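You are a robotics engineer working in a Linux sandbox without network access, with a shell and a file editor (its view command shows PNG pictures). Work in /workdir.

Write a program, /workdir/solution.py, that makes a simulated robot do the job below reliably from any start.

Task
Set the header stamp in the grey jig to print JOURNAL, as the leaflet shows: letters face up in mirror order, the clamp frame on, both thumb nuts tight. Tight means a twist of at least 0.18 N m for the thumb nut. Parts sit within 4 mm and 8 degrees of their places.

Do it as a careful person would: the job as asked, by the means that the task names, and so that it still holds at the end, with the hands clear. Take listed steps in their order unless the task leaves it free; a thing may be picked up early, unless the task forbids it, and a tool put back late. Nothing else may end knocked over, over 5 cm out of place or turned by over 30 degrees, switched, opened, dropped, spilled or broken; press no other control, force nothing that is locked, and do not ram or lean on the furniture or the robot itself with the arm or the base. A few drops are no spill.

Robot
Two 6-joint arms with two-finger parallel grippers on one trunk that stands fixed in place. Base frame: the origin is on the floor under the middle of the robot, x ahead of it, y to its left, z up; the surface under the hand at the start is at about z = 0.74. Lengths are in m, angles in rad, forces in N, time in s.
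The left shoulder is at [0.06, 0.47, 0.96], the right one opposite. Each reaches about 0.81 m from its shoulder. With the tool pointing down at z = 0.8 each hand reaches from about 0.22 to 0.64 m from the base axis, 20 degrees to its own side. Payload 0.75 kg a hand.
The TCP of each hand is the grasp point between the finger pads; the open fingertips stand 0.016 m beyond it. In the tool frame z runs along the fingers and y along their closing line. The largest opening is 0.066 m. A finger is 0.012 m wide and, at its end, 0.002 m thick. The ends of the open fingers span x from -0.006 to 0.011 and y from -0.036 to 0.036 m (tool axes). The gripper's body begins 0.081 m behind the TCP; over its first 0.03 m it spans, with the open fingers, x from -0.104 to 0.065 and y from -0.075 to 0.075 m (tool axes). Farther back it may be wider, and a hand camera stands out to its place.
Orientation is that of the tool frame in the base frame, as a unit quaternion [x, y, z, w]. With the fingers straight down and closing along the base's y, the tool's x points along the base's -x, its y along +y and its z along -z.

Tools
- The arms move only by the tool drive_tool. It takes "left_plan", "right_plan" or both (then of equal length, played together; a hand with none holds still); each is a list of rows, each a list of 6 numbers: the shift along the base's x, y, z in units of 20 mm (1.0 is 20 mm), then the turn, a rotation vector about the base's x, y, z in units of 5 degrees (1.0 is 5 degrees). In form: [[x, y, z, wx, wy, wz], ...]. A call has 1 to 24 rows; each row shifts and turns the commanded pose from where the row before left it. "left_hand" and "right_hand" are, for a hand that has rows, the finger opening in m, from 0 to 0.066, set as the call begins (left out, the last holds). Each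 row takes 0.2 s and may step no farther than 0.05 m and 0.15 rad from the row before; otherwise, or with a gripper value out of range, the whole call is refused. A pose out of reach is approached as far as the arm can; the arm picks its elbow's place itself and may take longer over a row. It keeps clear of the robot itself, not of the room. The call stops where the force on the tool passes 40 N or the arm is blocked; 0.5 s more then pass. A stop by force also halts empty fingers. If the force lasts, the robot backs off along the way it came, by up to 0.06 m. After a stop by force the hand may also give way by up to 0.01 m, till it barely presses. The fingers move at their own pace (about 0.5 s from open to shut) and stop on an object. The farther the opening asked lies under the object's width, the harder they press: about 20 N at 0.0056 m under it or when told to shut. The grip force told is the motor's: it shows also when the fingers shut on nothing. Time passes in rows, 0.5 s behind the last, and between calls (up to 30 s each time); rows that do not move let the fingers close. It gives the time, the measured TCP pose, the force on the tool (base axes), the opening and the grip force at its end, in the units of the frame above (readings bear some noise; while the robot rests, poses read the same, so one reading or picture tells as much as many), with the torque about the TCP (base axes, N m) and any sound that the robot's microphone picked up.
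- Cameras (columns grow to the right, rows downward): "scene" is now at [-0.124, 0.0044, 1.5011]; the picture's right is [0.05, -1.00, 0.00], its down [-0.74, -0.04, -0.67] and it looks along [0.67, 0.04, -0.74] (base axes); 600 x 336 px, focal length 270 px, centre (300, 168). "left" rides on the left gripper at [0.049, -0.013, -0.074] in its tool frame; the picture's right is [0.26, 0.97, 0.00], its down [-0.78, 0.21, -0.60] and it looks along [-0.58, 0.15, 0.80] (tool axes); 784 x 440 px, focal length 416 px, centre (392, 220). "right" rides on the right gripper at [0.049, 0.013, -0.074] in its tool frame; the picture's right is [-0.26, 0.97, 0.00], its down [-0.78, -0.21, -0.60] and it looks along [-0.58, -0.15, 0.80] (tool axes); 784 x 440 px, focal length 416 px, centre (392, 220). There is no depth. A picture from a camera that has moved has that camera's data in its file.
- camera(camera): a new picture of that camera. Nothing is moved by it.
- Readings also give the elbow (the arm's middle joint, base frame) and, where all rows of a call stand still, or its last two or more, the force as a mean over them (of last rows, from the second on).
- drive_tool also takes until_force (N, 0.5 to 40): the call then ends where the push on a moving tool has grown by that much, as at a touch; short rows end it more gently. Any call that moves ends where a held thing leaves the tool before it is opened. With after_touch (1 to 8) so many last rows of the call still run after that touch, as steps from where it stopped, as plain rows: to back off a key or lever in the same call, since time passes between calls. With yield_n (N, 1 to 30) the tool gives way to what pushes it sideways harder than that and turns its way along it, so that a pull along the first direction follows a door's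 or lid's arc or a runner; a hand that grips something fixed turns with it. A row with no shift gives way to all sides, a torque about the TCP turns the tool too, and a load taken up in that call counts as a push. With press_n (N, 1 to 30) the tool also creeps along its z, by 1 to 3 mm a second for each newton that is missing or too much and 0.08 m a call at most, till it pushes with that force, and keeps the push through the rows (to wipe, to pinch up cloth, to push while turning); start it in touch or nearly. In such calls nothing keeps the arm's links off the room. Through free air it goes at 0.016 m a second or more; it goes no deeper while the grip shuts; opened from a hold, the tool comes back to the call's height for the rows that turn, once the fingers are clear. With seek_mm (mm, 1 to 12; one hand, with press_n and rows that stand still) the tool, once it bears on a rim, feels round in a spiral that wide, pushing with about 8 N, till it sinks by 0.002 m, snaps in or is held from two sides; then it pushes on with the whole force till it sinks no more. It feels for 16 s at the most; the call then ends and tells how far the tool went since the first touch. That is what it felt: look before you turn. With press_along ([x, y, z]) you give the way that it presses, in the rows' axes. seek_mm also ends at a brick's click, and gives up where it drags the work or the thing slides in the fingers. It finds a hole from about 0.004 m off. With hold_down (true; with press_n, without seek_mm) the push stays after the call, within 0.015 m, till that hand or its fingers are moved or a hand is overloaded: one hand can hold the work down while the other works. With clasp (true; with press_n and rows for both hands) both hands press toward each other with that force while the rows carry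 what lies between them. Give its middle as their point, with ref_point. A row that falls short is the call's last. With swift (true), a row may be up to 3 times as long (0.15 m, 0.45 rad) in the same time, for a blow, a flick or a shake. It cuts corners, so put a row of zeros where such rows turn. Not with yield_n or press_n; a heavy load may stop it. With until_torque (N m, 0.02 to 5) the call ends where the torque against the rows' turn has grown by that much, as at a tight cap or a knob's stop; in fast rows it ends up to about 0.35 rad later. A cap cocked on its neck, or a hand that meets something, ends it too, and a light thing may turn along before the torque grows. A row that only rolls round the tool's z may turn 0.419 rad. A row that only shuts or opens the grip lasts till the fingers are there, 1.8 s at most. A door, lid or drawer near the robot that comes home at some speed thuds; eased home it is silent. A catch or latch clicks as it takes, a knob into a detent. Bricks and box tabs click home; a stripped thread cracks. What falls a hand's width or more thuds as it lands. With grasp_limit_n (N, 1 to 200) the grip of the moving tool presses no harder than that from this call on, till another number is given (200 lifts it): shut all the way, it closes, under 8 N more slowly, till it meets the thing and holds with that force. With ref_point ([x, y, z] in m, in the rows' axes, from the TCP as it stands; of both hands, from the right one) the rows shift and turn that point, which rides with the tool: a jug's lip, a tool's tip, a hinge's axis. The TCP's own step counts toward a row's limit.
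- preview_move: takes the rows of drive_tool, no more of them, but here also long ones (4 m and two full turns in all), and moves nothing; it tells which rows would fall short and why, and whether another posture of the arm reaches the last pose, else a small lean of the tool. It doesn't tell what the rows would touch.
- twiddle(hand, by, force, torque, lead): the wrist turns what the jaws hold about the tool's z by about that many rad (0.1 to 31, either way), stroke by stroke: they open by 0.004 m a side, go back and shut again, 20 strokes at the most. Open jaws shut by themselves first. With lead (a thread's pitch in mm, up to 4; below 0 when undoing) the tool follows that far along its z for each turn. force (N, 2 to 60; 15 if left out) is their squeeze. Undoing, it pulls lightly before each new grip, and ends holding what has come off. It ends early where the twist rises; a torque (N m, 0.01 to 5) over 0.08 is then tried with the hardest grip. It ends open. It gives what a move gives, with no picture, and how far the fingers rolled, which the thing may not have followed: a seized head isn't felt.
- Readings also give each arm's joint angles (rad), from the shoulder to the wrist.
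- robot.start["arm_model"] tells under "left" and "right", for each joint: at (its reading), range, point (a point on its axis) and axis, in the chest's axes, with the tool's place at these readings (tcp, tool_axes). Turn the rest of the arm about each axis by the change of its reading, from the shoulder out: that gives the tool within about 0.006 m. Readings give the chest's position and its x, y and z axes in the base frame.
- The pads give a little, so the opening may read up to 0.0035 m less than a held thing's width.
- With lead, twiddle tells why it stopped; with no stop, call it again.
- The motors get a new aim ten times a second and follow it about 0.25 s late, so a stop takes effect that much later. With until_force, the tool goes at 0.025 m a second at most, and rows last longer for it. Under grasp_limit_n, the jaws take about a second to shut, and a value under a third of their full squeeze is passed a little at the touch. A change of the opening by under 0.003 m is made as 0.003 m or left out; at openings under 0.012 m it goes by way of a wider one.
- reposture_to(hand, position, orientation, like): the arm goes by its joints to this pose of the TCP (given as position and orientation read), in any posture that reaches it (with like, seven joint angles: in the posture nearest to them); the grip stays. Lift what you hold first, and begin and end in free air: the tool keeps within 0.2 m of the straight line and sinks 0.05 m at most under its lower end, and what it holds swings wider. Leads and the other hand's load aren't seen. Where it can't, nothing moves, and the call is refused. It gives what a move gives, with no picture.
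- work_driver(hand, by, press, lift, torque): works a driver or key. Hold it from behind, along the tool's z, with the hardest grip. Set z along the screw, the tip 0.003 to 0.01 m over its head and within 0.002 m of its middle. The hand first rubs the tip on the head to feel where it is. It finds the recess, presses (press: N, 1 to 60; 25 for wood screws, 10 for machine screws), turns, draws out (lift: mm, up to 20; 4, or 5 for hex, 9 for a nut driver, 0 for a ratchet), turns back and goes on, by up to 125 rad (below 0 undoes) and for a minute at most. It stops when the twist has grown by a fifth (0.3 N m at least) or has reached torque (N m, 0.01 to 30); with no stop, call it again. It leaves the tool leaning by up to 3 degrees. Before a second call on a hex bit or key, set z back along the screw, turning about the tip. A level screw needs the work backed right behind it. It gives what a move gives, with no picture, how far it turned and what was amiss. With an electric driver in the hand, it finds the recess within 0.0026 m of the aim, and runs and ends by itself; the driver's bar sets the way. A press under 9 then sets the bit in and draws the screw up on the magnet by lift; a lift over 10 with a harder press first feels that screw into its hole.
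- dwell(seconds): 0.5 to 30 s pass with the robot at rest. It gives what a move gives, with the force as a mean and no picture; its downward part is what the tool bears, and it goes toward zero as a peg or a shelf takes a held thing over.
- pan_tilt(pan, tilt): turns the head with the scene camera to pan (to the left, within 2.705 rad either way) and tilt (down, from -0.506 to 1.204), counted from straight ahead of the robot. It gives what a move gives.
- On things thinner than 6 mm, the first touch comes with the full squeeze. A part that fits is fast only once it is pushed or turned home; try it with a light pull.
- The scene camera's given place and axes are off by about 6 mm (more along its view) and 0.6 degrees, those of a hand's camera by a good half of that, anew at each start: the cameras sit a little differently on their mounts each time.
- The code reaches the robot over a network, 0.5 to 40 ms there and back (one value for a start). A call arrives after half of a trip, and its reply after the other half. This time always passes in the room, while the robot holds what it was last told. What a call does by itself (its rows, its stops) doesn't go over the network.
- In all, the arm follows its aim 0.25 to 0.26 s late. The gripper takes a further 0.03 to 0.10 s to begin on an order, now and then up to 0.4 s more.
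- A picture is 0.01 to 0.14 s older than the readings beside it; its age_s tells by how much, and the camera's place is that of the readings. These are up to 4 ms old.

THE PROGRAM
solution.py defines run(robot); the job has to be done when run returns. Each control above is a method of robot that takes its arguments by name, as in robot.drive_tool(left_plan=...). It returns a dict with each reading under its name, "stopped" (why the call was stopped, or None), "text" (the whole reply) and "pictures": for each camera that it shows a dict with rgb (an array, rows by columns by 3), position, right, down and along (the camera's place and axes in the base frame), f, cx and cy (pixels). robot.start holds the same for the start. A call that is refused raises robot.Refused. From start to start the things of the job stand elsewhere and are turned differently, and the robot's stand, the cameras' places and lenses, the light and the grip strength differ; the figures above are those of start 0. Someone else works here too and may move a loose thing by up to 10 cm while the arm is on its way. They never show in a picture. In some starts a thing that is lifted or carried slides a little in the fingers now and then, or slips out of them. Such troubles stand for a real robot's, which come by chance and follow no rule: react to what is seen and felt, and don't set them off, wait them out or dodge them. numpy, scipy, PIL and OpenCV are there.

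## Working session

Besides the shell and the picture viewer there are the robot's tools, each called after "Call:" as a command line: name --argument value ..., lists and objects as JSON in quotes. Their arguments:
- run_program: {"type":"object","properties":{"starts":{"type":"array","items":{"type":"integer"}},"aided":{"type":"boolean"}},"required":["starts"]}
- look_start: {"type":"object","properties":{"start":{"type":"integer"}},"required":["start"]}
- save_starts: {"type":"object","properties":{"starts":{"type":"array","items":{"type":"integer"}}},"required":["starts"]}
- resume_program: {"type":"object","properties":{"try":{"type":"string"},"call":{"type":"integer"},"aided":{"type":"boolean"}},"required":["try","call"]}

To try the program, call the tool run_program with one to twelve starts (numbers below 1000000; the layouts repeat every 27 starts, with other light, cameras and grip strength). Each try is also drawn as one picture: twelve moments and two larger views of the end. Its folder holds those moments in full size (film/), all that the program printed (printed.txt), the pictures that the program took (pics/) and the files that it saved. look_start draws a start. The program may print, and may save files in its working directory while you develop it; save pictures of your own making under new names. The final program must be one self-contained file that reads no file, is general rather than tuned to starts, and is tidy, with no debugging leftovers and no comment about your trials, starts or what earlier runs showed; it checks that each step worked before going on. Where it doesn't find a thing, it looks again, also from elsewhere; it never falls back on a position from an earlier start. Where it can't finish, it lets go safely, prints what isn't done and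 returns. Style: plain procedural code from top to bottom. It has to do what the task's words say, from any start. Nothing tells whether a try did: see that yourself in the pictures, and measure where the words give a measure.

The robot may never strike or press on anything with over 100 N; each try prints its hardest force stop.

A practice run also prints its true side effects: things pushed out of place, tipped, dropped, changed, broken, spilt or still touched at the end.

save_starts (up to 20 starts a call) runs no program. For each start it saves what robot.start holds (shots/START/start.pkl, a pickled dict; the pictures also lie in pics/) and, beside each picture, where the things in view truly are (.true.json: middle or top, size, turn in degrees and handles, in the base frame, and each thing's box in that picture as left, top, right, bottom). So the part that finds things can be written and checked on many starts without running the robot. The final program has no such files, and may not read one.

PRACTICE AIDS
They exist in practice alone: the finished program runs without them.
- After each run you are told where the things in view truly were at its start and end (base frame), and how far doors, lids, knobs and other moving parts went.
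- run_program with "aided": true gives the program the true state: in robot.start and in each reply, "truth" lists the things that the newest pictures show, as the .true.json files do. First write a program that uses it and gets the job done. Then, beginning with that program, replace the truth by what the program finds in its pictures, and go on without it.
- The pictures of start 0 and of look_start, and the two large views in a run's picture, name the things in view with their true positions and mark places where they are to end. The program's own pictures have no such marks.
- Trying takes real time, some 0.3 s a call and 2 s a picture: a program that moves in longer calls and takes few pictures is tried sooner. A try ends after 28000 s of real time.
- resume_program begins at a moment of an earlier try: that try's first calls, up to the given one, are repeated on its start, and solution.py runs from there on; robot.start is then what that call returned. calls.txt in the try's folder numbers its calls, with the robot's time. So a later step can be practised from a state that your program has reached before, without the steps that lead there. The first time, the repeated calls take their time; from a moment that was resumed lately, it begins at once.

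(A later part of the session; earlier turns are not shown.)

```bash
cd /workdir && cat src/f_find.py; cat dev/hooks.py
```

```text
# ---------------------------------------------------------------- looking and finding

GROUND = np.stack(np.meshgrid(*[CORNER[k] + COARSE * (np.arange(CELLS[k] // COARSE) + 0.5) for k in (0, 1)], [TABLE],
                              indexing="ij"), -1)[:, :, 0]
LYING = [(X, angle, 15) for angle in (0, 48, 70, 90, 110, 180)] + [(Y, angle, 15) for angle in (48, 75, 100)]
REST = Bag(solids=[box(28, 125, (-14, -10), BEECH)] + [box(28, (s * 66, s * 78), (-10, 0), BEECH) for s in SIDES], prints=())


def camera_pose(picture):
    axes = np.array([picture["right"], picture["down"], picture["along"]], float).T
    return pose(1000 * np.array(picture["position"]), Rotation.from_matrix(axes).as_matrix())


def grid_poses(xs, ys, z, yaws):
    spots = np.array([(x, y, z) for x in xs for y in ys], float)
    poses = np.repeat([pose(R=turn(Z, yaw)) for yaw in yaws], len(spots), 0)
    poses[:, :3, 3] = np.tile(spots, (len(yaws), 1))
    return poses


def scan(view, shape, poses, count, away=()):
    """The few poses, well apart, at which a shape's colours match a distant view best."""
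    middle = pose(poses[:, :3, 3].mean(0))
    points, colours = (a[:220] for a in painted(view, shape, middle, (), WOOD))
    worth = np.concatenate([likeness(view, view.colours[0], points, colours, poses[k:k + 2000]) for k in range(0, len(poses), 2000)])
    found = []
    for T in away:
        worth[(np.abs(carry(inv(T), poses[:, :3, 3])[:, :2]) < (48, 200)).all(1)] = -1
    for _ in range(count):
        found.append(poses[worth.argmax()])
        worth[norm(poses[:, :3, 3] - found[-1][:3, 3]) < 45] = -1
    return found


def overview(world):
    for arm in world.arms:
        park(world, arm)
    world.robot.pan_tilt(pan=0.0, tilt=0.9)
    picture = world.robot.camera(camera="scene")["pictures"]["scene"]
    return new_view(picture, camera_pose(picture))


def sight_stamp(world, arm, view):
    """Where the view shows enough of the stamp, learns from it where the arm truly stands."""
    others = standing(world)[1:] + ([] if arm.load is None else [(arm.load.shape, tool_of(arm) @ arm.grip)])
    if len(seen_edges(view, STAMP, world.stamp.pose, others)[0]) < 110:
        return False
    J = stamp_steps(world, arm, arm.q)
    doubt = J @ world.doubt @ J.T + spread(0.6, 0.25)
    fit = locate(view, STAMP, world.stamp.pose, doubt, others, search=np.trace(doubt[:3, :3]) > 6)
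    fit = fit_edges(view, STAMP, fit.pose, fit.pose, doubt + spread(1, 0.5), others, (2, 1.5, 1.5))
    if fit.score < 0.55:
        return False
    known = np.linalg.inv(np.linalg.inv(2 * fit.known + 1e-4 * np.eye(6)) + spread(0.2, 0.08))
    world.sights.append(Bag(arm=arm, q=arm.q, pose=inv(view.cam) @ fit.pose, known=known, misfit=0))
    calibrate(world)
    return True


def look(world, arm):
    view = new_view(world.robot.camera(camera=arm.name)["pictures"][arm.name], true_camera(arm, arm.q))
    view.free = finger_mask(view, tool_of(arm), arm.gap)
    view.sighted = sight_stamp(world, arm, view)
    view.cam = true_camera(arm, arm.q)
    view.free = finger_mask(view, tool_of(arm), arm.gap)
    return view


def make_way(world, arm):
    for other in world.arms:
        if other is not arm:
            park(world, other)


def look_at(world, arm, point, distance, yaw, lean=0):
    """Looks at a point between the open fingers, with the hand turned about as wished and within easy reach."""
    wish = turn(Z, -SHOULDER_SIDE[arm.name] * yaw) @ turn(Y, lean) @ DOWN
    steps = np.radians([(a, b, c) for a in range(-40, 41, 8) for b in range(-40, 41, 8) for c in range(-90, 91, 15)])
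    tools = np.tile(np.eye(4), (len(steps), 1, 1))
    tools[:, :3, :3] = Rotation.from_rotvec(steps * [1, 1, 0]).as_matrix() @ Rotation.from_rotvec(steps * Z).as_matrix() @ wish
    eye = arm.mount[:3, 3]
    tools[:, :3, 3] = point - tools[:, :3, :3] @ (eye + distance * (12 * Z - eye) / norm(12 * Z - eye))
    low = (tools[:, 2, :3] @ HAND_ENDS.T).min(1) + tools[:, 2, 3]
    tools[:, 2, 3] += np.maximum(0, CLEAR - low)
    costs = (strain(arm, tools) + (steps ** 2) @ [6, 6, 1.5] + np.maximum(0, CLEAR - low) / 15
             + np.maximum(0, np.abs(tools[:, 0, 3] - 420) - 160) / 5)
    if not np.isfinite(costs.min()):
        return None
    make_way(world, arm)
    travel(world, arm, tools[costs.argmin()], WIDE)
    return look(world, arm)


def nearer_arm(world, point):
    return min(world.arms, key=lambda arm: norm(point - arm.shoulder))


def find_stamp(world):
    """Finds the stamp in the head's view, and lets each hand learn its errors by looking at it from several sides."""
    scene = overview(world)
    for guess in scan(scene, STAMP, grid_poses(range(360, 620, 5), range(-280, 280, 7), TABLE, (-8, 0, 8)), 3):
        world.stamp, world.sights = Bag(first=guess, pose=guess), []
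        for arm in world.arms:
            arm.errors = np.zeros(15)
        calibrate(world)
        if all(learn_arm(world, arm) for arm in world.arms):
            return True
    return False


def learn_arm(world, arm):
    side, seen = SHOULDER_SIDE[arm.name], 0
    for n, (y, distance, yaw, lean) in enumerate(((0, 310, 45, 0), (20, 280, 0, 0), (20, 220, 90, 0), (70, 170, -90, 20), (30, 170, 90, -10),
                                                  (60, 180, 0, -10), (0, 250, 70, 10), (40, 220, -40, 10), (40, 200, 120, 0))):
        if seen >= 6 or n - seen > 3:
            break
        view = look_at(world, arm, carry(world.stamp.pose, (0, side * y, FLOOR)), distance, yaw, lean)
        seen += view is not None and view.sighted
    return seen >= 4


def evidence(fit):
    return (fit.score - 0.55) * fit.count


def refind(world, view, part, doubt, search=False):
    """Measures a part anew near its known pose. False where the view doesn't show it there."""
    guesses = [part.pose] + [part.pose @ pose(13 * Z, DOWN)] * (part.shape is NUT)
    for wide in ([True] if search else [False, True]):
        fit = max((locate(view, part.shape, T, doubt * (4 if wide and not search else 1), standing(world, part),
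                          None if part.name in WORD else WOOD, wide) for T in guesses), key=evidence)
        if fit.count >= 30 and (fit.score > 0.65 if part.fallen else fit.score > 0.5 and fit.alike > 0.5):
            part.pose = fit.pose
            part.fallen = part.fallen or lean_of(fit.pose) > 60
            return True
    return False


def blobs(view, mask, z, areas):
    """The middles, at height z, of the patches of a mask whose areas (mm²) lie within bounds."""
    count, _, stats, middles = cv2.connectedComponentsWithStats((mask & view.free).astype(np.uint8))
    places = on_level(view, middles[1:], z)
    depth = carry(inv(view.cam), places)[:, 2]
    area = stats[1:, cv2.CC_STAT_AREA] * (depth / view.f) ** 2
    return places[(area > areas[0]) & (area < areas[1]) & (depth < 480) & (places[:, 0] < 770) & (np.abs(places[:, 1]) < 560)]


def face_colours(letter):
    """Points on a letter's face and round it, with their colours."""
    points = np.array([(x, y, 33) for x in np.arange(-11, 11.1, 1.1) for y in np.arange(-11, 11.1, 1.1)])
    ink = cv2.blur(LETTERS[letter].prints[0][1].astype(np.float32), (5, 5))
    red = sample(ink, (points[:, None, :2] + 10) * INK)
    plate = (np.abs(points[:, :2]) < (9.75, WIDTH[letter] / 2 - 0.2)).all(1)[:, None]
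    return points, np.where(plate, red * RED + (1 - red) * WHITE[0], (120, 125, 120))


def read_letter(view, place):
    """The likeliest letters, with their poses, for a red patch."""
    guesses, near = [], np.arange(-3, 3.1, 1.5)
    poses = grid_poses(place[0] + near, place[1] + near, place[2] - 33, range(-180, 180, 12))
    for letter in WORD:
        worth = likeness(view, view.colours[0], *face_colours(letter), poses) + 0.02 * poses[:, 0, 0]
        for _ in range(2 if letter == "O" else 1):
            best = worth.argmax()
            guesses.append((worth[best], letter, poses[best]))
            worth[np.abs(poses[:, :2, 0] @ poses[best, :2, 0]) > 0.6] = -1
    return sorted(guesses, key=lambda guess: -guess[0])[:2]


def explained(view, place, parts, z):
    """Whether the patch at a place belongs to one of these parts, whose middles lie z over their undersides."""
    return any(norm(on_level(view, project(view, carry(p.pose, z * Z)), place[2]) - place) < 9 for p in parts if p.pose is not None)


def notice_letters(world, view, red):
    loose = np.diag(np.r_[2.5, 2.5, 2.5, 0.01, 0.01, 0.1] ** 2)
    for place in blobs(view, red, TABLE + 35, (30, 240)):
        if explained(view, place, [world.parts[letter] for letter in WORD if not world.parts[letter].fallen], 33):
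            continue
        fits = [(locate(view, LETTERS[letter], T, loose, standing(world, world.parts[letter]), None, False), letter)
                for worth, letter, T in read_letter(view, place) if worth > 0.5]
        fits = [(fit, letter) for fit, letter in fits if fit.count >= 50 and fit.alike > 0.6 and fit.score + fit.alike > 1.36]
        if fits:
            fit, letter = max(fits, key=lambda entry: entry[0].score + 2 * entry[0].alike)
            part = world.parts[letter]
            if not part.done:
                before = part.pose if part.pose is not None else part.last
                backwards = letter in "NO" and before is not None and fit.pose[:2, 0] @ before[:2, 0] < 0
                part.pose, part.shape, part.fallen = fit.pose @ pose(R=turn(Z, 180 * backwards)), LETTERS[letter], False


def notice_nuts(world, view, yellow):
    nuts, loose = [part for part in world.parts.values() if part.shape is NUT], np.diag(np.r_[3, 3, 1, 0.01, 0.01, 0.01] ** 2)
    for place in blobs(view, yellow, TABLE + 10, (200, 900)):
        missing = [nut for nut in nuts if nut.pose is None]
        if not missing or explained(view, place, nuts, 10) or (np.abs(carry(inv(world.stamp.pose), place)[:2]) < (40, 125)).all():
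            continue
        fits = [locate(view, NUT, T, loose, standing(world)) for T in (pose(place - 10 * Z), pose(place + 3 * Z, DOWN))]
        fit = max(fits, key=evidence)
        if fit.count >= 70 and fit.score > (0.5 if missing[0].last is None else 0.6) and fit.alike > 0.6:
            missing[0].pose, missing[0].fallen = fit.pose, lean_of(fit.pose) > 10


def edge_maps(view):
    """For eight directions, how clearly the picture shows an edge across that direction near each pixel."""
    gx, gy = (cv2.Sobel(view.tone, -1, *order, scale=0.125) for order in ((1, 0), (0, 1)))
    slopes = [norm(gx * np.cos(a) + gy * np.sin(a)) for a in np.arange(8) * np.pi / 8]
    clear = [np.maximum(0, slopes[k] - 2 * slopes[k - 4]) * view.free for k in range(8)]
    return np.array([cv2.dilate((c / (c + 1.5 * view.grain)).astype(np.float32), np.ones((5, 5), np.uint8)) for c in clear])


def slid_onto_edges(view, edges, shape, T, stride):
    """A pose slid across the picture to where the shape's edges are met best, and how well they are met."""
    whole = Bag(**{**vars(view), "free": np.ones_like(view.free)})
    pixels, normals, _ = edge_steps(view, T, *(a[::2] for a in seen_edges(whole, shape, T)))
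    if len(pixels) < 20:
        return 0.0, T
    shifts = np.round(np.mgrid[-0.5:0.5:17j, -0.5:0.5:17j].reshape(2, -1).T * stride)
    u, v = np.clip(np.round(pixels + shifts[:, None]).astype(int), 0, np.array(view.free.shape[::-1]) - 1).T
    worth = edges[np.round(np.arctan2(normals[:, 1], normals[:, 0]) * 8 / np.pi).astype(int)[:, None] % 8, v, u].mean(0)
    return worth.max(), moved(T, view.cam[:3, :2] @ shifts[worth.argmax()] * carry(inv(view.cam), T[:3, 3])[2] / view.f)


def fallen_guesses(world, view, shape, mark, ways, colour, heights):
    """Poses, best first, that put a shape's marked point near an unexplained patch of its colour and its edges on edges."""
    turns = [turn(Z, yaw) @ turn(axis, angle) for axis, angle, step in ways for yaw in range(0, 360 if angle % 180 else 180, step)]
    eye, edges, pixels = view.cam[:3, 3], edge_maps(view), np.argwhere(colour & view.free)[:, ::-1]
    for other, T in standing(world)[1:]:
        pixels = pixels[~np.isfinite(cast(grown(other), T, eye, rays(view, pixels))[0])]
    stride, patches = 18 * view.f / (eye[2] - TABLE), []
    while len(pixels) >= 10:
        near = norm(pixels - pixels[norm(pixels - view.centre).argmin()]) < 1.2 * stride
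        pixel, pixels, guesses = pixels[near].mean(0), pixels[~near], []
        for level in (2, 18, 34, 48) if near.sum() >= 10 else ():
            below = on_level(view, pixel, TABLE + level + 12)
            if norm(below - eye) < 370 and below[0] < 670 and level < heights[tuple(cells(below))] + 6:
                for R in turns:
                    place = on_level(view, pixel, TABLE + level + ((mark - shape.points) @ R[2]).max())
                    guesses.append(slid_onto_edges(view, edges, shape, pose(place - R @ mark, R), stride))
        patches += sorted(guesses, key=lambda guess: -guess[0])[:10]
    return [T for _, T in sorted(patches, key=lambda guess: -guess[0])[:60]]


def share_in_colour(view, shape, T, others):
    """How much of a shape's picture has about the hue that it should have; none where a letter's wood would be too dark."""
    points, colours = painted(view, shape, T, others, None)
    if len(points) < 40:
        return 0.0
    seen = sample(view.colours[0], project(view, carry(T, points))) - view.wood
    right = norm((seen - channels(colours) + channels(WOOD))[:, 1:]) < 0.3
    return float(right.mean()) if shape is NUT or np.mean(right & (seen[:, 0] > -0.09)) > 0.2 else 0.0


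def inside(points, things):
    return any(((low < local) & (local < high)).all(1).any()
               for shape, T in things for local in [carry(inv(T), points)] for low, high, _, _ in shape.solids)


def notice_fallen(world, view, part, colour):
    """Looks for a part that may lie in any way and on anything."""
    if part.shape is NUT:
        shape, mark, ways = NUT, 7 * Z, [(X, 0, 360), (X, 180, 360), (X, 90, 20), (X, 28, 60), (X, 152, 60)]
    else:
        shape, mark, ways = BLANKS[part.name], 32 * Z, LYING
    others, heights, fits = standing(world), height_maps(world, part)[3], []
    for T in fallen_guesses(world, view, shape, mark, ways, colour, heights):
        along = np.r_[T[:3, 3] - view.cam[:3, 3], 0, 0, 0]
        doubt = spread(3, 9) + 36 * np.outer(along, along) / (along @ along)
        fit = fit_edges(view, shape, T, T, doubt, others, (5, 5, 4, 3, 3, 2.5, 2, 1.5, 1.5))
        points = carry(fit.pose, shape.points)
        middle, foot = points.mean(0), points[:, 2].min() - TABLE
        if (fit.count < 60 or fit.score < 0.68 + 0.05 * sum(norm(place - middle) < 20 for place in world.mirages)
                or not -6 < foot < heights[tuple(cells(middle))] + 10 or inside((points + middle) / 2, others[shape is NUT:])):
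            continue
        edge_on = shape is NUT and abs(fit.pose[:3, 2] @ along[:3]) < 0.12 * norm(along)
        if not edge_on and share_in_colour(view, shape, fit.pose, others) > (0.4 if shape is NUT else 0.7 if lean_of(fit.pose) > 45 else 0.48):
            fits.append(fit)
    if fits:
        part.pose, part.shape, part.unread = max(fits, key=evidence).pose, shape, part.name in ("N", "O")
        part.fallen = shape is not NUT or lean_of(part.pose) > 9
        if not part.fallen:
            part.pose = pose(part.pose[:3, 3])


def letter_signs(view, redder, yellower, thorough):
    """Red, or a thin white line with some red beside it, which is all that a lying letter may show of its face.

    One that stands on its face shows only wooden corners."""
    white = cv2.morphologyEx(cv2.GaussianBlur(np.log(view.rgb[..., 2] + 14), (0, 0), 0.7), cv2.MORPH_TOPHAT, np.ones((7, 7), np.uint8))
    signs = (redder > 0.25) | (white > 0.14) & (cv2.dilate(redder, np.ones((11, 11), np.uint8)) > 0.08)
    if thorough:
        edges = edge_maps(view)
        signs |= (np.minimum(edges[:4], edges[4:]).max(0) > 0.25) & (np.abs(redder) < 0.2) & (np.abs(yellower) < 0.2)
    return signs


def table_colour(world, view):
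    pixels = np.argwhere(view.free & (view.colours[0][..., 2] > 0.15))[::23, ::-1]
    pixels = pixels[~np.isfinite(cast(STAMP, world.stamp.pose, view.cam[:3, 3], rays(view, pixels))[0])]
    return np.median(view.colours[0][pixels[:, 1], pixels[:, 0]], 0) if len(pixels) > 800 else channels(WOOD)


def notice(world, view, thorough=False):
    """Takes note of letters and nuts that the view shows at new places."""
    view.wood = table_colour(world, view)
    _, redder, yellower = np.moveaxis(view.colours[0] - view.wood, -1, 0)
    notice_letters(world, view, redder > 0.38)
    notice_nuts(world, view, yellower > 0.28)
    for part in world.parts.values():
        if part.pose is None and part.last is not None and part.shape is not FRAME:
            notice_fallen(world, view, part, yellower > 0.28 if part.shape is NUT else letter_signs(view, redder, yellower, thorough))


def chart(world, view, reach):
    """Marks the bare table that a view shows within reach of its camera. Gives where it shows the table at all."""
    pixels = project(view, GROUND)
    shown = in_view(view, pixels) & (norm(GROUND - view.cam[:3, 3]) < reach)
    rgb = sample(cv2.blur(view.rgb, (3, 3)), pixels)
    world.bare |= shown & (rgb[..., 0] > 1.22 * rgb[..., 2] + 4)
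    return shown


def survey(world):
    """The head's view, set right by the stamp, and how much the table's places stand out in it."""
    scene = overview(world)
    fit = locate(scene, STAMP, world.stamp.pose, spread(8, 0.05), standing(world)[1:])
    scene.cam = moved(scene.cam, between(fit.pose, world.stamp.pose)[:3])
    chart(world, scene, 1200)
    plain = channels(cv2.medianBlur(scene.rgb.astype(np.uint8), 13))
    contrast = np.clip(norm(cv2.GaussianBlur(channels(scene.rgb) - plain, (0, 0), 0.8)) * 12 - 1, 0, 1)
    return scene, sample(cv2.dilate(contrast, np.ones((3, 3), np.uint8)), project(scene, GROUND + 10 * Z))


def search(world, parts, views, thorough=False):
    """Looks closely at what stands out on the table, first near where the parts last were, till they are found."""
    scene, weight = survey(world)
    for shape, T in standing(world) + world.rests:
        weight[(np.abs(carry(inv(T), GROUND)[..., :2]) < np.abs(shape.solids[0][1][:2]).clip(15) + 15).all(-1)] *= 0.1
    weight = (weight + 0.01) * ((np.abs(GROUND[..., 0] - 470) < 240) & (np.abs(GROUND[..., 1] - world.stamp.pose[1, 3]) < 400))
    for part in parts:
        if part.pose is None and part.last is not None:
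            weight *= 0.2 + np.exp(-(norm(GROUND - part.last[:3, 3]) / 120) ** 2)
    side = 0
    for n in range(views):
        if all(part.pose is not None for part in parts):
            break
        blurred = cv2.GaussianBlur(weight, (0, 0), 30 / COARSE) * np.where(side * GROUND[..., 1] > 0, 4, 1)
        point = GROUND.reshape(-1, 3)[blurred.argmax()]
        arm = nearer_arm(world, point)
        view, side = look_at(world, arm, point, 260, next(world.yaws), 12), SHOULDER_SIDE[arm.name]
        weight[norm(GROUND - point) < 45] *= 0.4
        if view is not None:
            notice(world, view, thorough or n >= 8)
            weight[cv2.erode(chart(world, view, 400).astype(np.uint8), np.ones((11, 11), np.uint8)) > 0] *= 0.05
    return all(part.pose is not None for part in parts)


def find_frame(world):
    """Finds the frame where the head's view suggests it; one that was lost may also lie askew on the stamp."""
    frame, flat = world.parts["frame"], np.diag(np.r_[12, 12, 7, 0.02, 0.02, 0.08] ** 2)
    poses = grid_poses(range(260, 700, 7), world.stamp.pose[1, 3] + np.arange(-260, 261, 10), TABLE + 8, range(-90, 90, 7))
    guesses = [(T, flat) for T in scan(survey(world)[0], FRAME, poses, 3, [world.stamp.pose])]
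    if frame.last is not None:
        askew = np.diag(np.r_[14, 16, 10, 0.1, 0.25, 0.2] ** 2)
        guesses = guesses[:1] + [(T, askew) for T in [world.stamp.pose @ pose(54 * Z), moved(guesses[0][0], 12 * Z)]] + guesses[1:]
    for guess, doubt in guesses:
        for yaw in (20, 60):
            view = look_at(world, nearer_arm(world, guess[:3, 3]), guess[:3, 3], 270, yaw, 5)
            frame.pose = guess
            if view is not None and refind(world, view, frame, doubt, True):
                if not world.rests and frame.pose[2, 3] > TABLE + 8:
                    world.rests.append((REST, frame.pose))
                return True
            frame.pose = None
    return False


def read_label(world, part):
    """N and O look the same either way round. The label on the block's side tells which way they stand."""
    arm, seen = nearer_arm(world, part.pose[:3, 3]), (yaw_of(part.pose) + 90) % 180 - 90
    view = look_at(world, arm, carry(part.pose, 20 * Z), 150, -SHOULDER_SIDE[arm.name] * seen, -12)
    if view is not None and refind(world, view, part, RESTING):
        side = np.sign(carry(inv(part.pose), view.cam[:3, 3])[0])
        points = [(10 * side, y, z) for y in np.arange(-4.5, 4.6, 0.5) for z in np.arange(13, 25, 0.5)]
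        light = sample(view.rgb, project(view, carry(part.pose, points)))[:, 0]
        labelled = np.percentile(light, 8) < 0.55 * np.percentile(light, 80)
        part.pose, part.unread = part.pose @ pose(R=turn(Z, 180 * (labelled == (side > 0)))), False


# ======== dev hooks
import pickle, time, traceback, base64
DEV = Bag(log=open('log.txt', 'w'), calls=0, t=0, truth=[], n=0, world=None, views=[], t0=time.time())
np.set_printoptions(precision=2, suppress=True, linewidth=200)
def say(*a): print(f'[{DEV.calls} {DEV.t:.0f}s]', *a, file=DEV.log, flush=True)
def fmt(s): return ' '.join(f'{v:.1f}' for v in np.r_[s[:3], np.degrees(s[3:])])
def pp(T): return 'None' if T is None else fmt(between(np.eye(4), T))
class Proxy:
    def __init__(s, r): s.r = r; s.start = r.start; s.Refused = r.Refused
    def __getattr__(s, k):
        def f(**kw):
            r = getattr(s.r, k)(**kw); DEV.calls += 1; DEV.t = r.get('t', DEV.t); DEV.last = r
            if r.get('truth'): DEV.truth = r['truth']
            extra = [l for l in r['text'].split('\n') if not l.startswith(('t:', 'left_', 'right_', 'chest', 'head', 'left joints', 'right joints', 'stops so far')) and l.strip()]
            if k != 'camera' and (extra or r['stopped']): say('   !', k, r['stopped'], ' | '.join(extra)[:420])
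            return r
        return f
def true_miss(T, shape):
    name, z = ('thumb nut', 6.5) if shape is NUT else ('clamp frame', 4) if shape is FRAME else ('header stamp block', 0) if shape is STAMP else ('letter block', 16.5)
    c = carry(T, z * Z); L = [t for t in DEV.truth if t['name'] == name]
    if not L: return ''
    t = min(L, key=lambda t: norm(np.array(t['centre']) * 1000 - c))
    return f"| truth-est {np.round(np.array(t['centre']) * 1000 - c, 1)} yaw {(t['yaw'] + 90 - yaw_of(T) + 90) % 180 - 90:.1f} tilt {t.get('tilt')}"
def snap(view, items, tag, sc=1):
    im = cv2.resize(np.ascontiguousarray(view.rgb[:, :, ::-1]).astype(np.uint8), None, fx=sc, fy=sc, interpolation=cv2.INTER_CUBIC)
    for k, (sh, T) in enumerate(items):
        P, _ = seen_edges(view, sh, T, [i for j, i in enumerate(items) if j != k])
        for u in (project(view, carry(T, P)) + .5) * sc - .5: cv2.circle(im, tuple(int(x) for x in np.round(u * 16)), 9, [(0, 255, 0), (255, 255, 0), (0, 255, 255)][k % 3], -1, cv2.LINE_AA, 4)
    cv2.putText(im, f'{DEV.calls} {tag}', (3, 14), 0, .5, (0, 255, 255), 1); cv2.imwrite(f'd{DEV.calls:03d}_{tag}.jpg', im)
def wrap(name, after=None, before=None):
    if name not in globals(): return
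    f = globals()[name]
    def g(*a, **k):
        if before: before(*a, **k)
        r = f(*a, **k)
        if after: after(r, *a, **k)
        return r
    globals()[name] = g
DEV.fits = []
def _loc(r, *a, **k): DEV.fit = r; DEV.fits = DEV.fits[-60:] + [r]
wrap('locate', _loc); wrap('fit_edges', _loc)
def fs(): return f'score {DEV.fit.score:.2f} alike {getattr(DEV.fit, "alike", 0):.2f} n {DEV.fit.count}'
def _bs(w, arm, v): DEV.fit = None; DEV.sp = w.stamp.pose
def _ss(r, w, arm, v):
    if DEV.fit: say('  stamp', arm.name, r, fs(), 'seen-model', fmt(between(DEV.sp, DEV.fit.pose)), 'rest', fmt(between(w.stamp.pose, true_camera(arm, arm.q) @ w.sights[-1].pose)) if r else '')
wrap('sight_stamp', _ss, _bs)
def _lk(v, w, arm): DEV.views.append(Bag(call=DEV.calls, rgb=v.rgb.astype(np.uint8), cam=v.cam, f=v.f, centre=v.centre, tool=tool_of(arm), gap=arm.gap, arm=arm.name, truth=DEV.truth))
wrap('look', _lk)
def _br(w, v, p, *a, **k): DEV.was = p.pose
def _rf(r, w, v, p, *a, **k):
    if r: DEV.fit = next(f for f in DEV.fits if f.pose is p.pose)
    say('  refind', p.name, r, fs(), 'moved', fmt(between(DEV.was, DEV.fit.pose)), true_miss(DEV.fit.pose, p.shape)); snap(v, [(p.shape, DEV.fit.pose)] + standing(w, p), 'refind')
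wrap('refind', _rf, _br)
def _bg(w, arm, v): DEV.was = tool_of(arm) @ arm.grip; DEV.fits = []
def _mg(r, w, arm, v):
    DEV.fit = min(DEV.fits, key=lambda f: norm(between(f.pose, tool_of(arm) @ arm.grip))) if r else max(DEV.fits, key=lambda f: f.score)
    say('  grip', r, fs(), 'moved', fmt(between(DEV.was, DEV.fit.pose)), f'gap {arm.gap:.1f}', true_miss(DEV.fit.pose, arm.load.shape)); snap(v, [(arm.load.shape, DEV.fit.pose)] + standing(w), 'grip')
wrap('measure_grip', _mg, _bg)
def _bn(w, v, *a): DEV.known = {n: p.pose for n, p in w.parts.items()}
def _nt(r, w, v, *a):
    for n, p in w.parts.items():
        if p.pose is not DEV.known[n]: say('  noticed', n, 'FALLEN' * bool(p.fallen), pp(p.pose), f'lean {lean_of(p.pose):.0f}', true_miss(p.pose, p.shape)); p.last is not None and snap(v, [(p.shape, p.pose)], 'notice')
wrap('notice', _nt, _bn)
def _pl(r, w, x, *a): say(' plan', x.name, 'NONE' if not np.isfinite(r.cost) else f'{r.arm.name} cost {r.cost:.1f} final {r.final} w {r.width} tool in part {np.round(inv(r.grip)[:3, 3], 1)} z {np.round(inv(r.grip)[:3, 2], 2)} x {np.round(inv(r.grip)[:3, 0], 1)} to {pp(r.place)} lean {lean_of(r.place):.0f}')
wrap('plan_pick', _pl); wrap('plan_place', _pl)
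wrap('learn_miss', lambda r, arm, T, g: g < .89 and say('      miss', fmt(between(T, tool_of(arm))), f'elbow {arm.q[2] - BENT:.2f}'))
wrap('line_up', lambda r, w, arm, grip, goal, *a, **k: say('   line_up', r, fmt(between(goal, tool_of(arm) @ grip)), f'z {goal[2, 3] - TABLE:.1f}'))
wrap('sink', lambda r, w, arm, grip, goal: say('   sink', fmt(between(goal, tool_of(arm) @ grip)), 'in stamp', pp(inv(w.stamp.pose) @ tool_of(arm) @ grip)))
wrap('travel', lambda r, w, arm, T, *a, **k: say('    travel', arm.name, r, np.round(T[:3, 3]), 'miss', fmt(between(T, tool_of(arm))), f'gap {arm.gap:.1f}'))
wrap('set_fingers', lambda r, w, arm, g: say('   fingers', g, f'-> {arm.gap:.1f} force', DEV.last[arm.name + '_grasp_force']))
wrap('seated', lambda r, w, p: say(' SEATED', p.name, r, fmt(between(goal_of(w, p), p.pose)), 'in stamp', pp(inv(w.stamp.pose) @ p.pose)))
wrap('roll', lambda r, w, arm, a, **k: a > 0 and say(f'   roll {a:.2f}', r, f'q5 {arm.q[5]:.2f} twist {arm.twist:.2f} gap {arm.gap:.1f} pads', np.round(carry(inv(w.stamp.pose) @ tool_of(arm), PAD * Z), 1)))
wrap('swing', lambda r, w, arm, T, sh: say('   swing', len(sh), np.round(sh[-1 if len(sh) < 5 else 0], 1), 'in stamp', pp(inv(w.stamp.pose) @ tool_of(arm) @ arm.grip)))
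wrap('row_stands', lambda r, w: say('ROW', r)); wrap('read_label', lambda r, w, p: say(' LABEL', p.name, p.unread, pp(p.pose)))
wrap('twist_tight', lambda r, *a: say(f' TWIST {r:.2f}'))
wrap('tighten', lambda r, w, p: say('TIGHT', p.name, r, p.pose is not None and (pp(inv(w.stamp.pose) @ p.pose), true_miss(p.pose, NUT)), [t['yaw'] for t in DEV.truth if t['name'] == 'thumb nut']), lambda w, p: _fp(w, p))
wrap('bend_elbow', lambda r, w, a: say('   BEND', a.name, a.q))
wrap('scan', lambda r, v, sh, *a: say(' scan', [pp(T) for T in r]))
wrap('find_stamp', lambda r, w: say('STAMP', r, pp(w.stamp.pose), [a.errors * np.r_[[1e3] * 6, [1] * 6, [1e3] * 3] for a in w.arms]))
def _state(w):
    return dict(stamp=w.stamp, sights=w.sights, arms=w.arms, doubt=w.doubt, bare=np.packbits(w.bare), rests=[T for _, T in w.rests],
                parts={n: {k: v for k, v in vars(p).items() if k not in ('shape', 'tools', 'widths', 'efforts', 'turns', 'fuss')} for n, p in w.parts.items()})
def _fp(w, p):
    say('PART', p.name, f'real {time.time() - DEV.t0:.0f}s cpu {time.process_time():.0f}s'); DEV.world = w
    if all(a.load is None for a in w.arms): pickle.dump(_state(w), open(f'state_{DEV.calls}.pkl', 'wb'))
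wrap('fit_part', lambda r, w, p: say('DONE', p.name, r), _fp)
def restore(robot, blob):
    s = pickle.loads(base64.b64decode(blob)); w = Bag(robot=robot, parts=new_parts(), stamp=s['stamp'], sights=s['sights'], arms=s['arms'], doubt=s['doubt'], rests=[(REST, T) for T in s['rests']], mirages=[], yaws=cycle((20, 60, -20, 90, 40)))
    w.bare = np.unpackbits(s['bare'])[:GROUND[..., 0].size].reshape(GROUND.shape[:2]) > 0
    take_readings(w, robot.start)
    for a in w.arms: a.miss = getattr(a, 'miss', np.zeros(6))
    for n, d in s['parts'].items():
        vars(w.parts[n]).update(d)
        if n in WORD and w.parts[n].fallen: w.parts[n].shape = BLANKS[n]
    return w
_run = run
def run(robot):
    try:
        if 'STATE' in globals():
            DEV.calls = CALL; w = restore(Proxy(robot), STATE)
            experiment(w)
        else: _run(Proxy(robot))
    except Exception:
        say(traceback.format_exc()); print(traceback.format_exc()[-600:])
    say('END', f'real {time.time() - DEV.t0:.0f}s cpu {time.process_time():.0f}s')
    pickle.dump(DEV.views, open('views.pkl', 'wb'))
```

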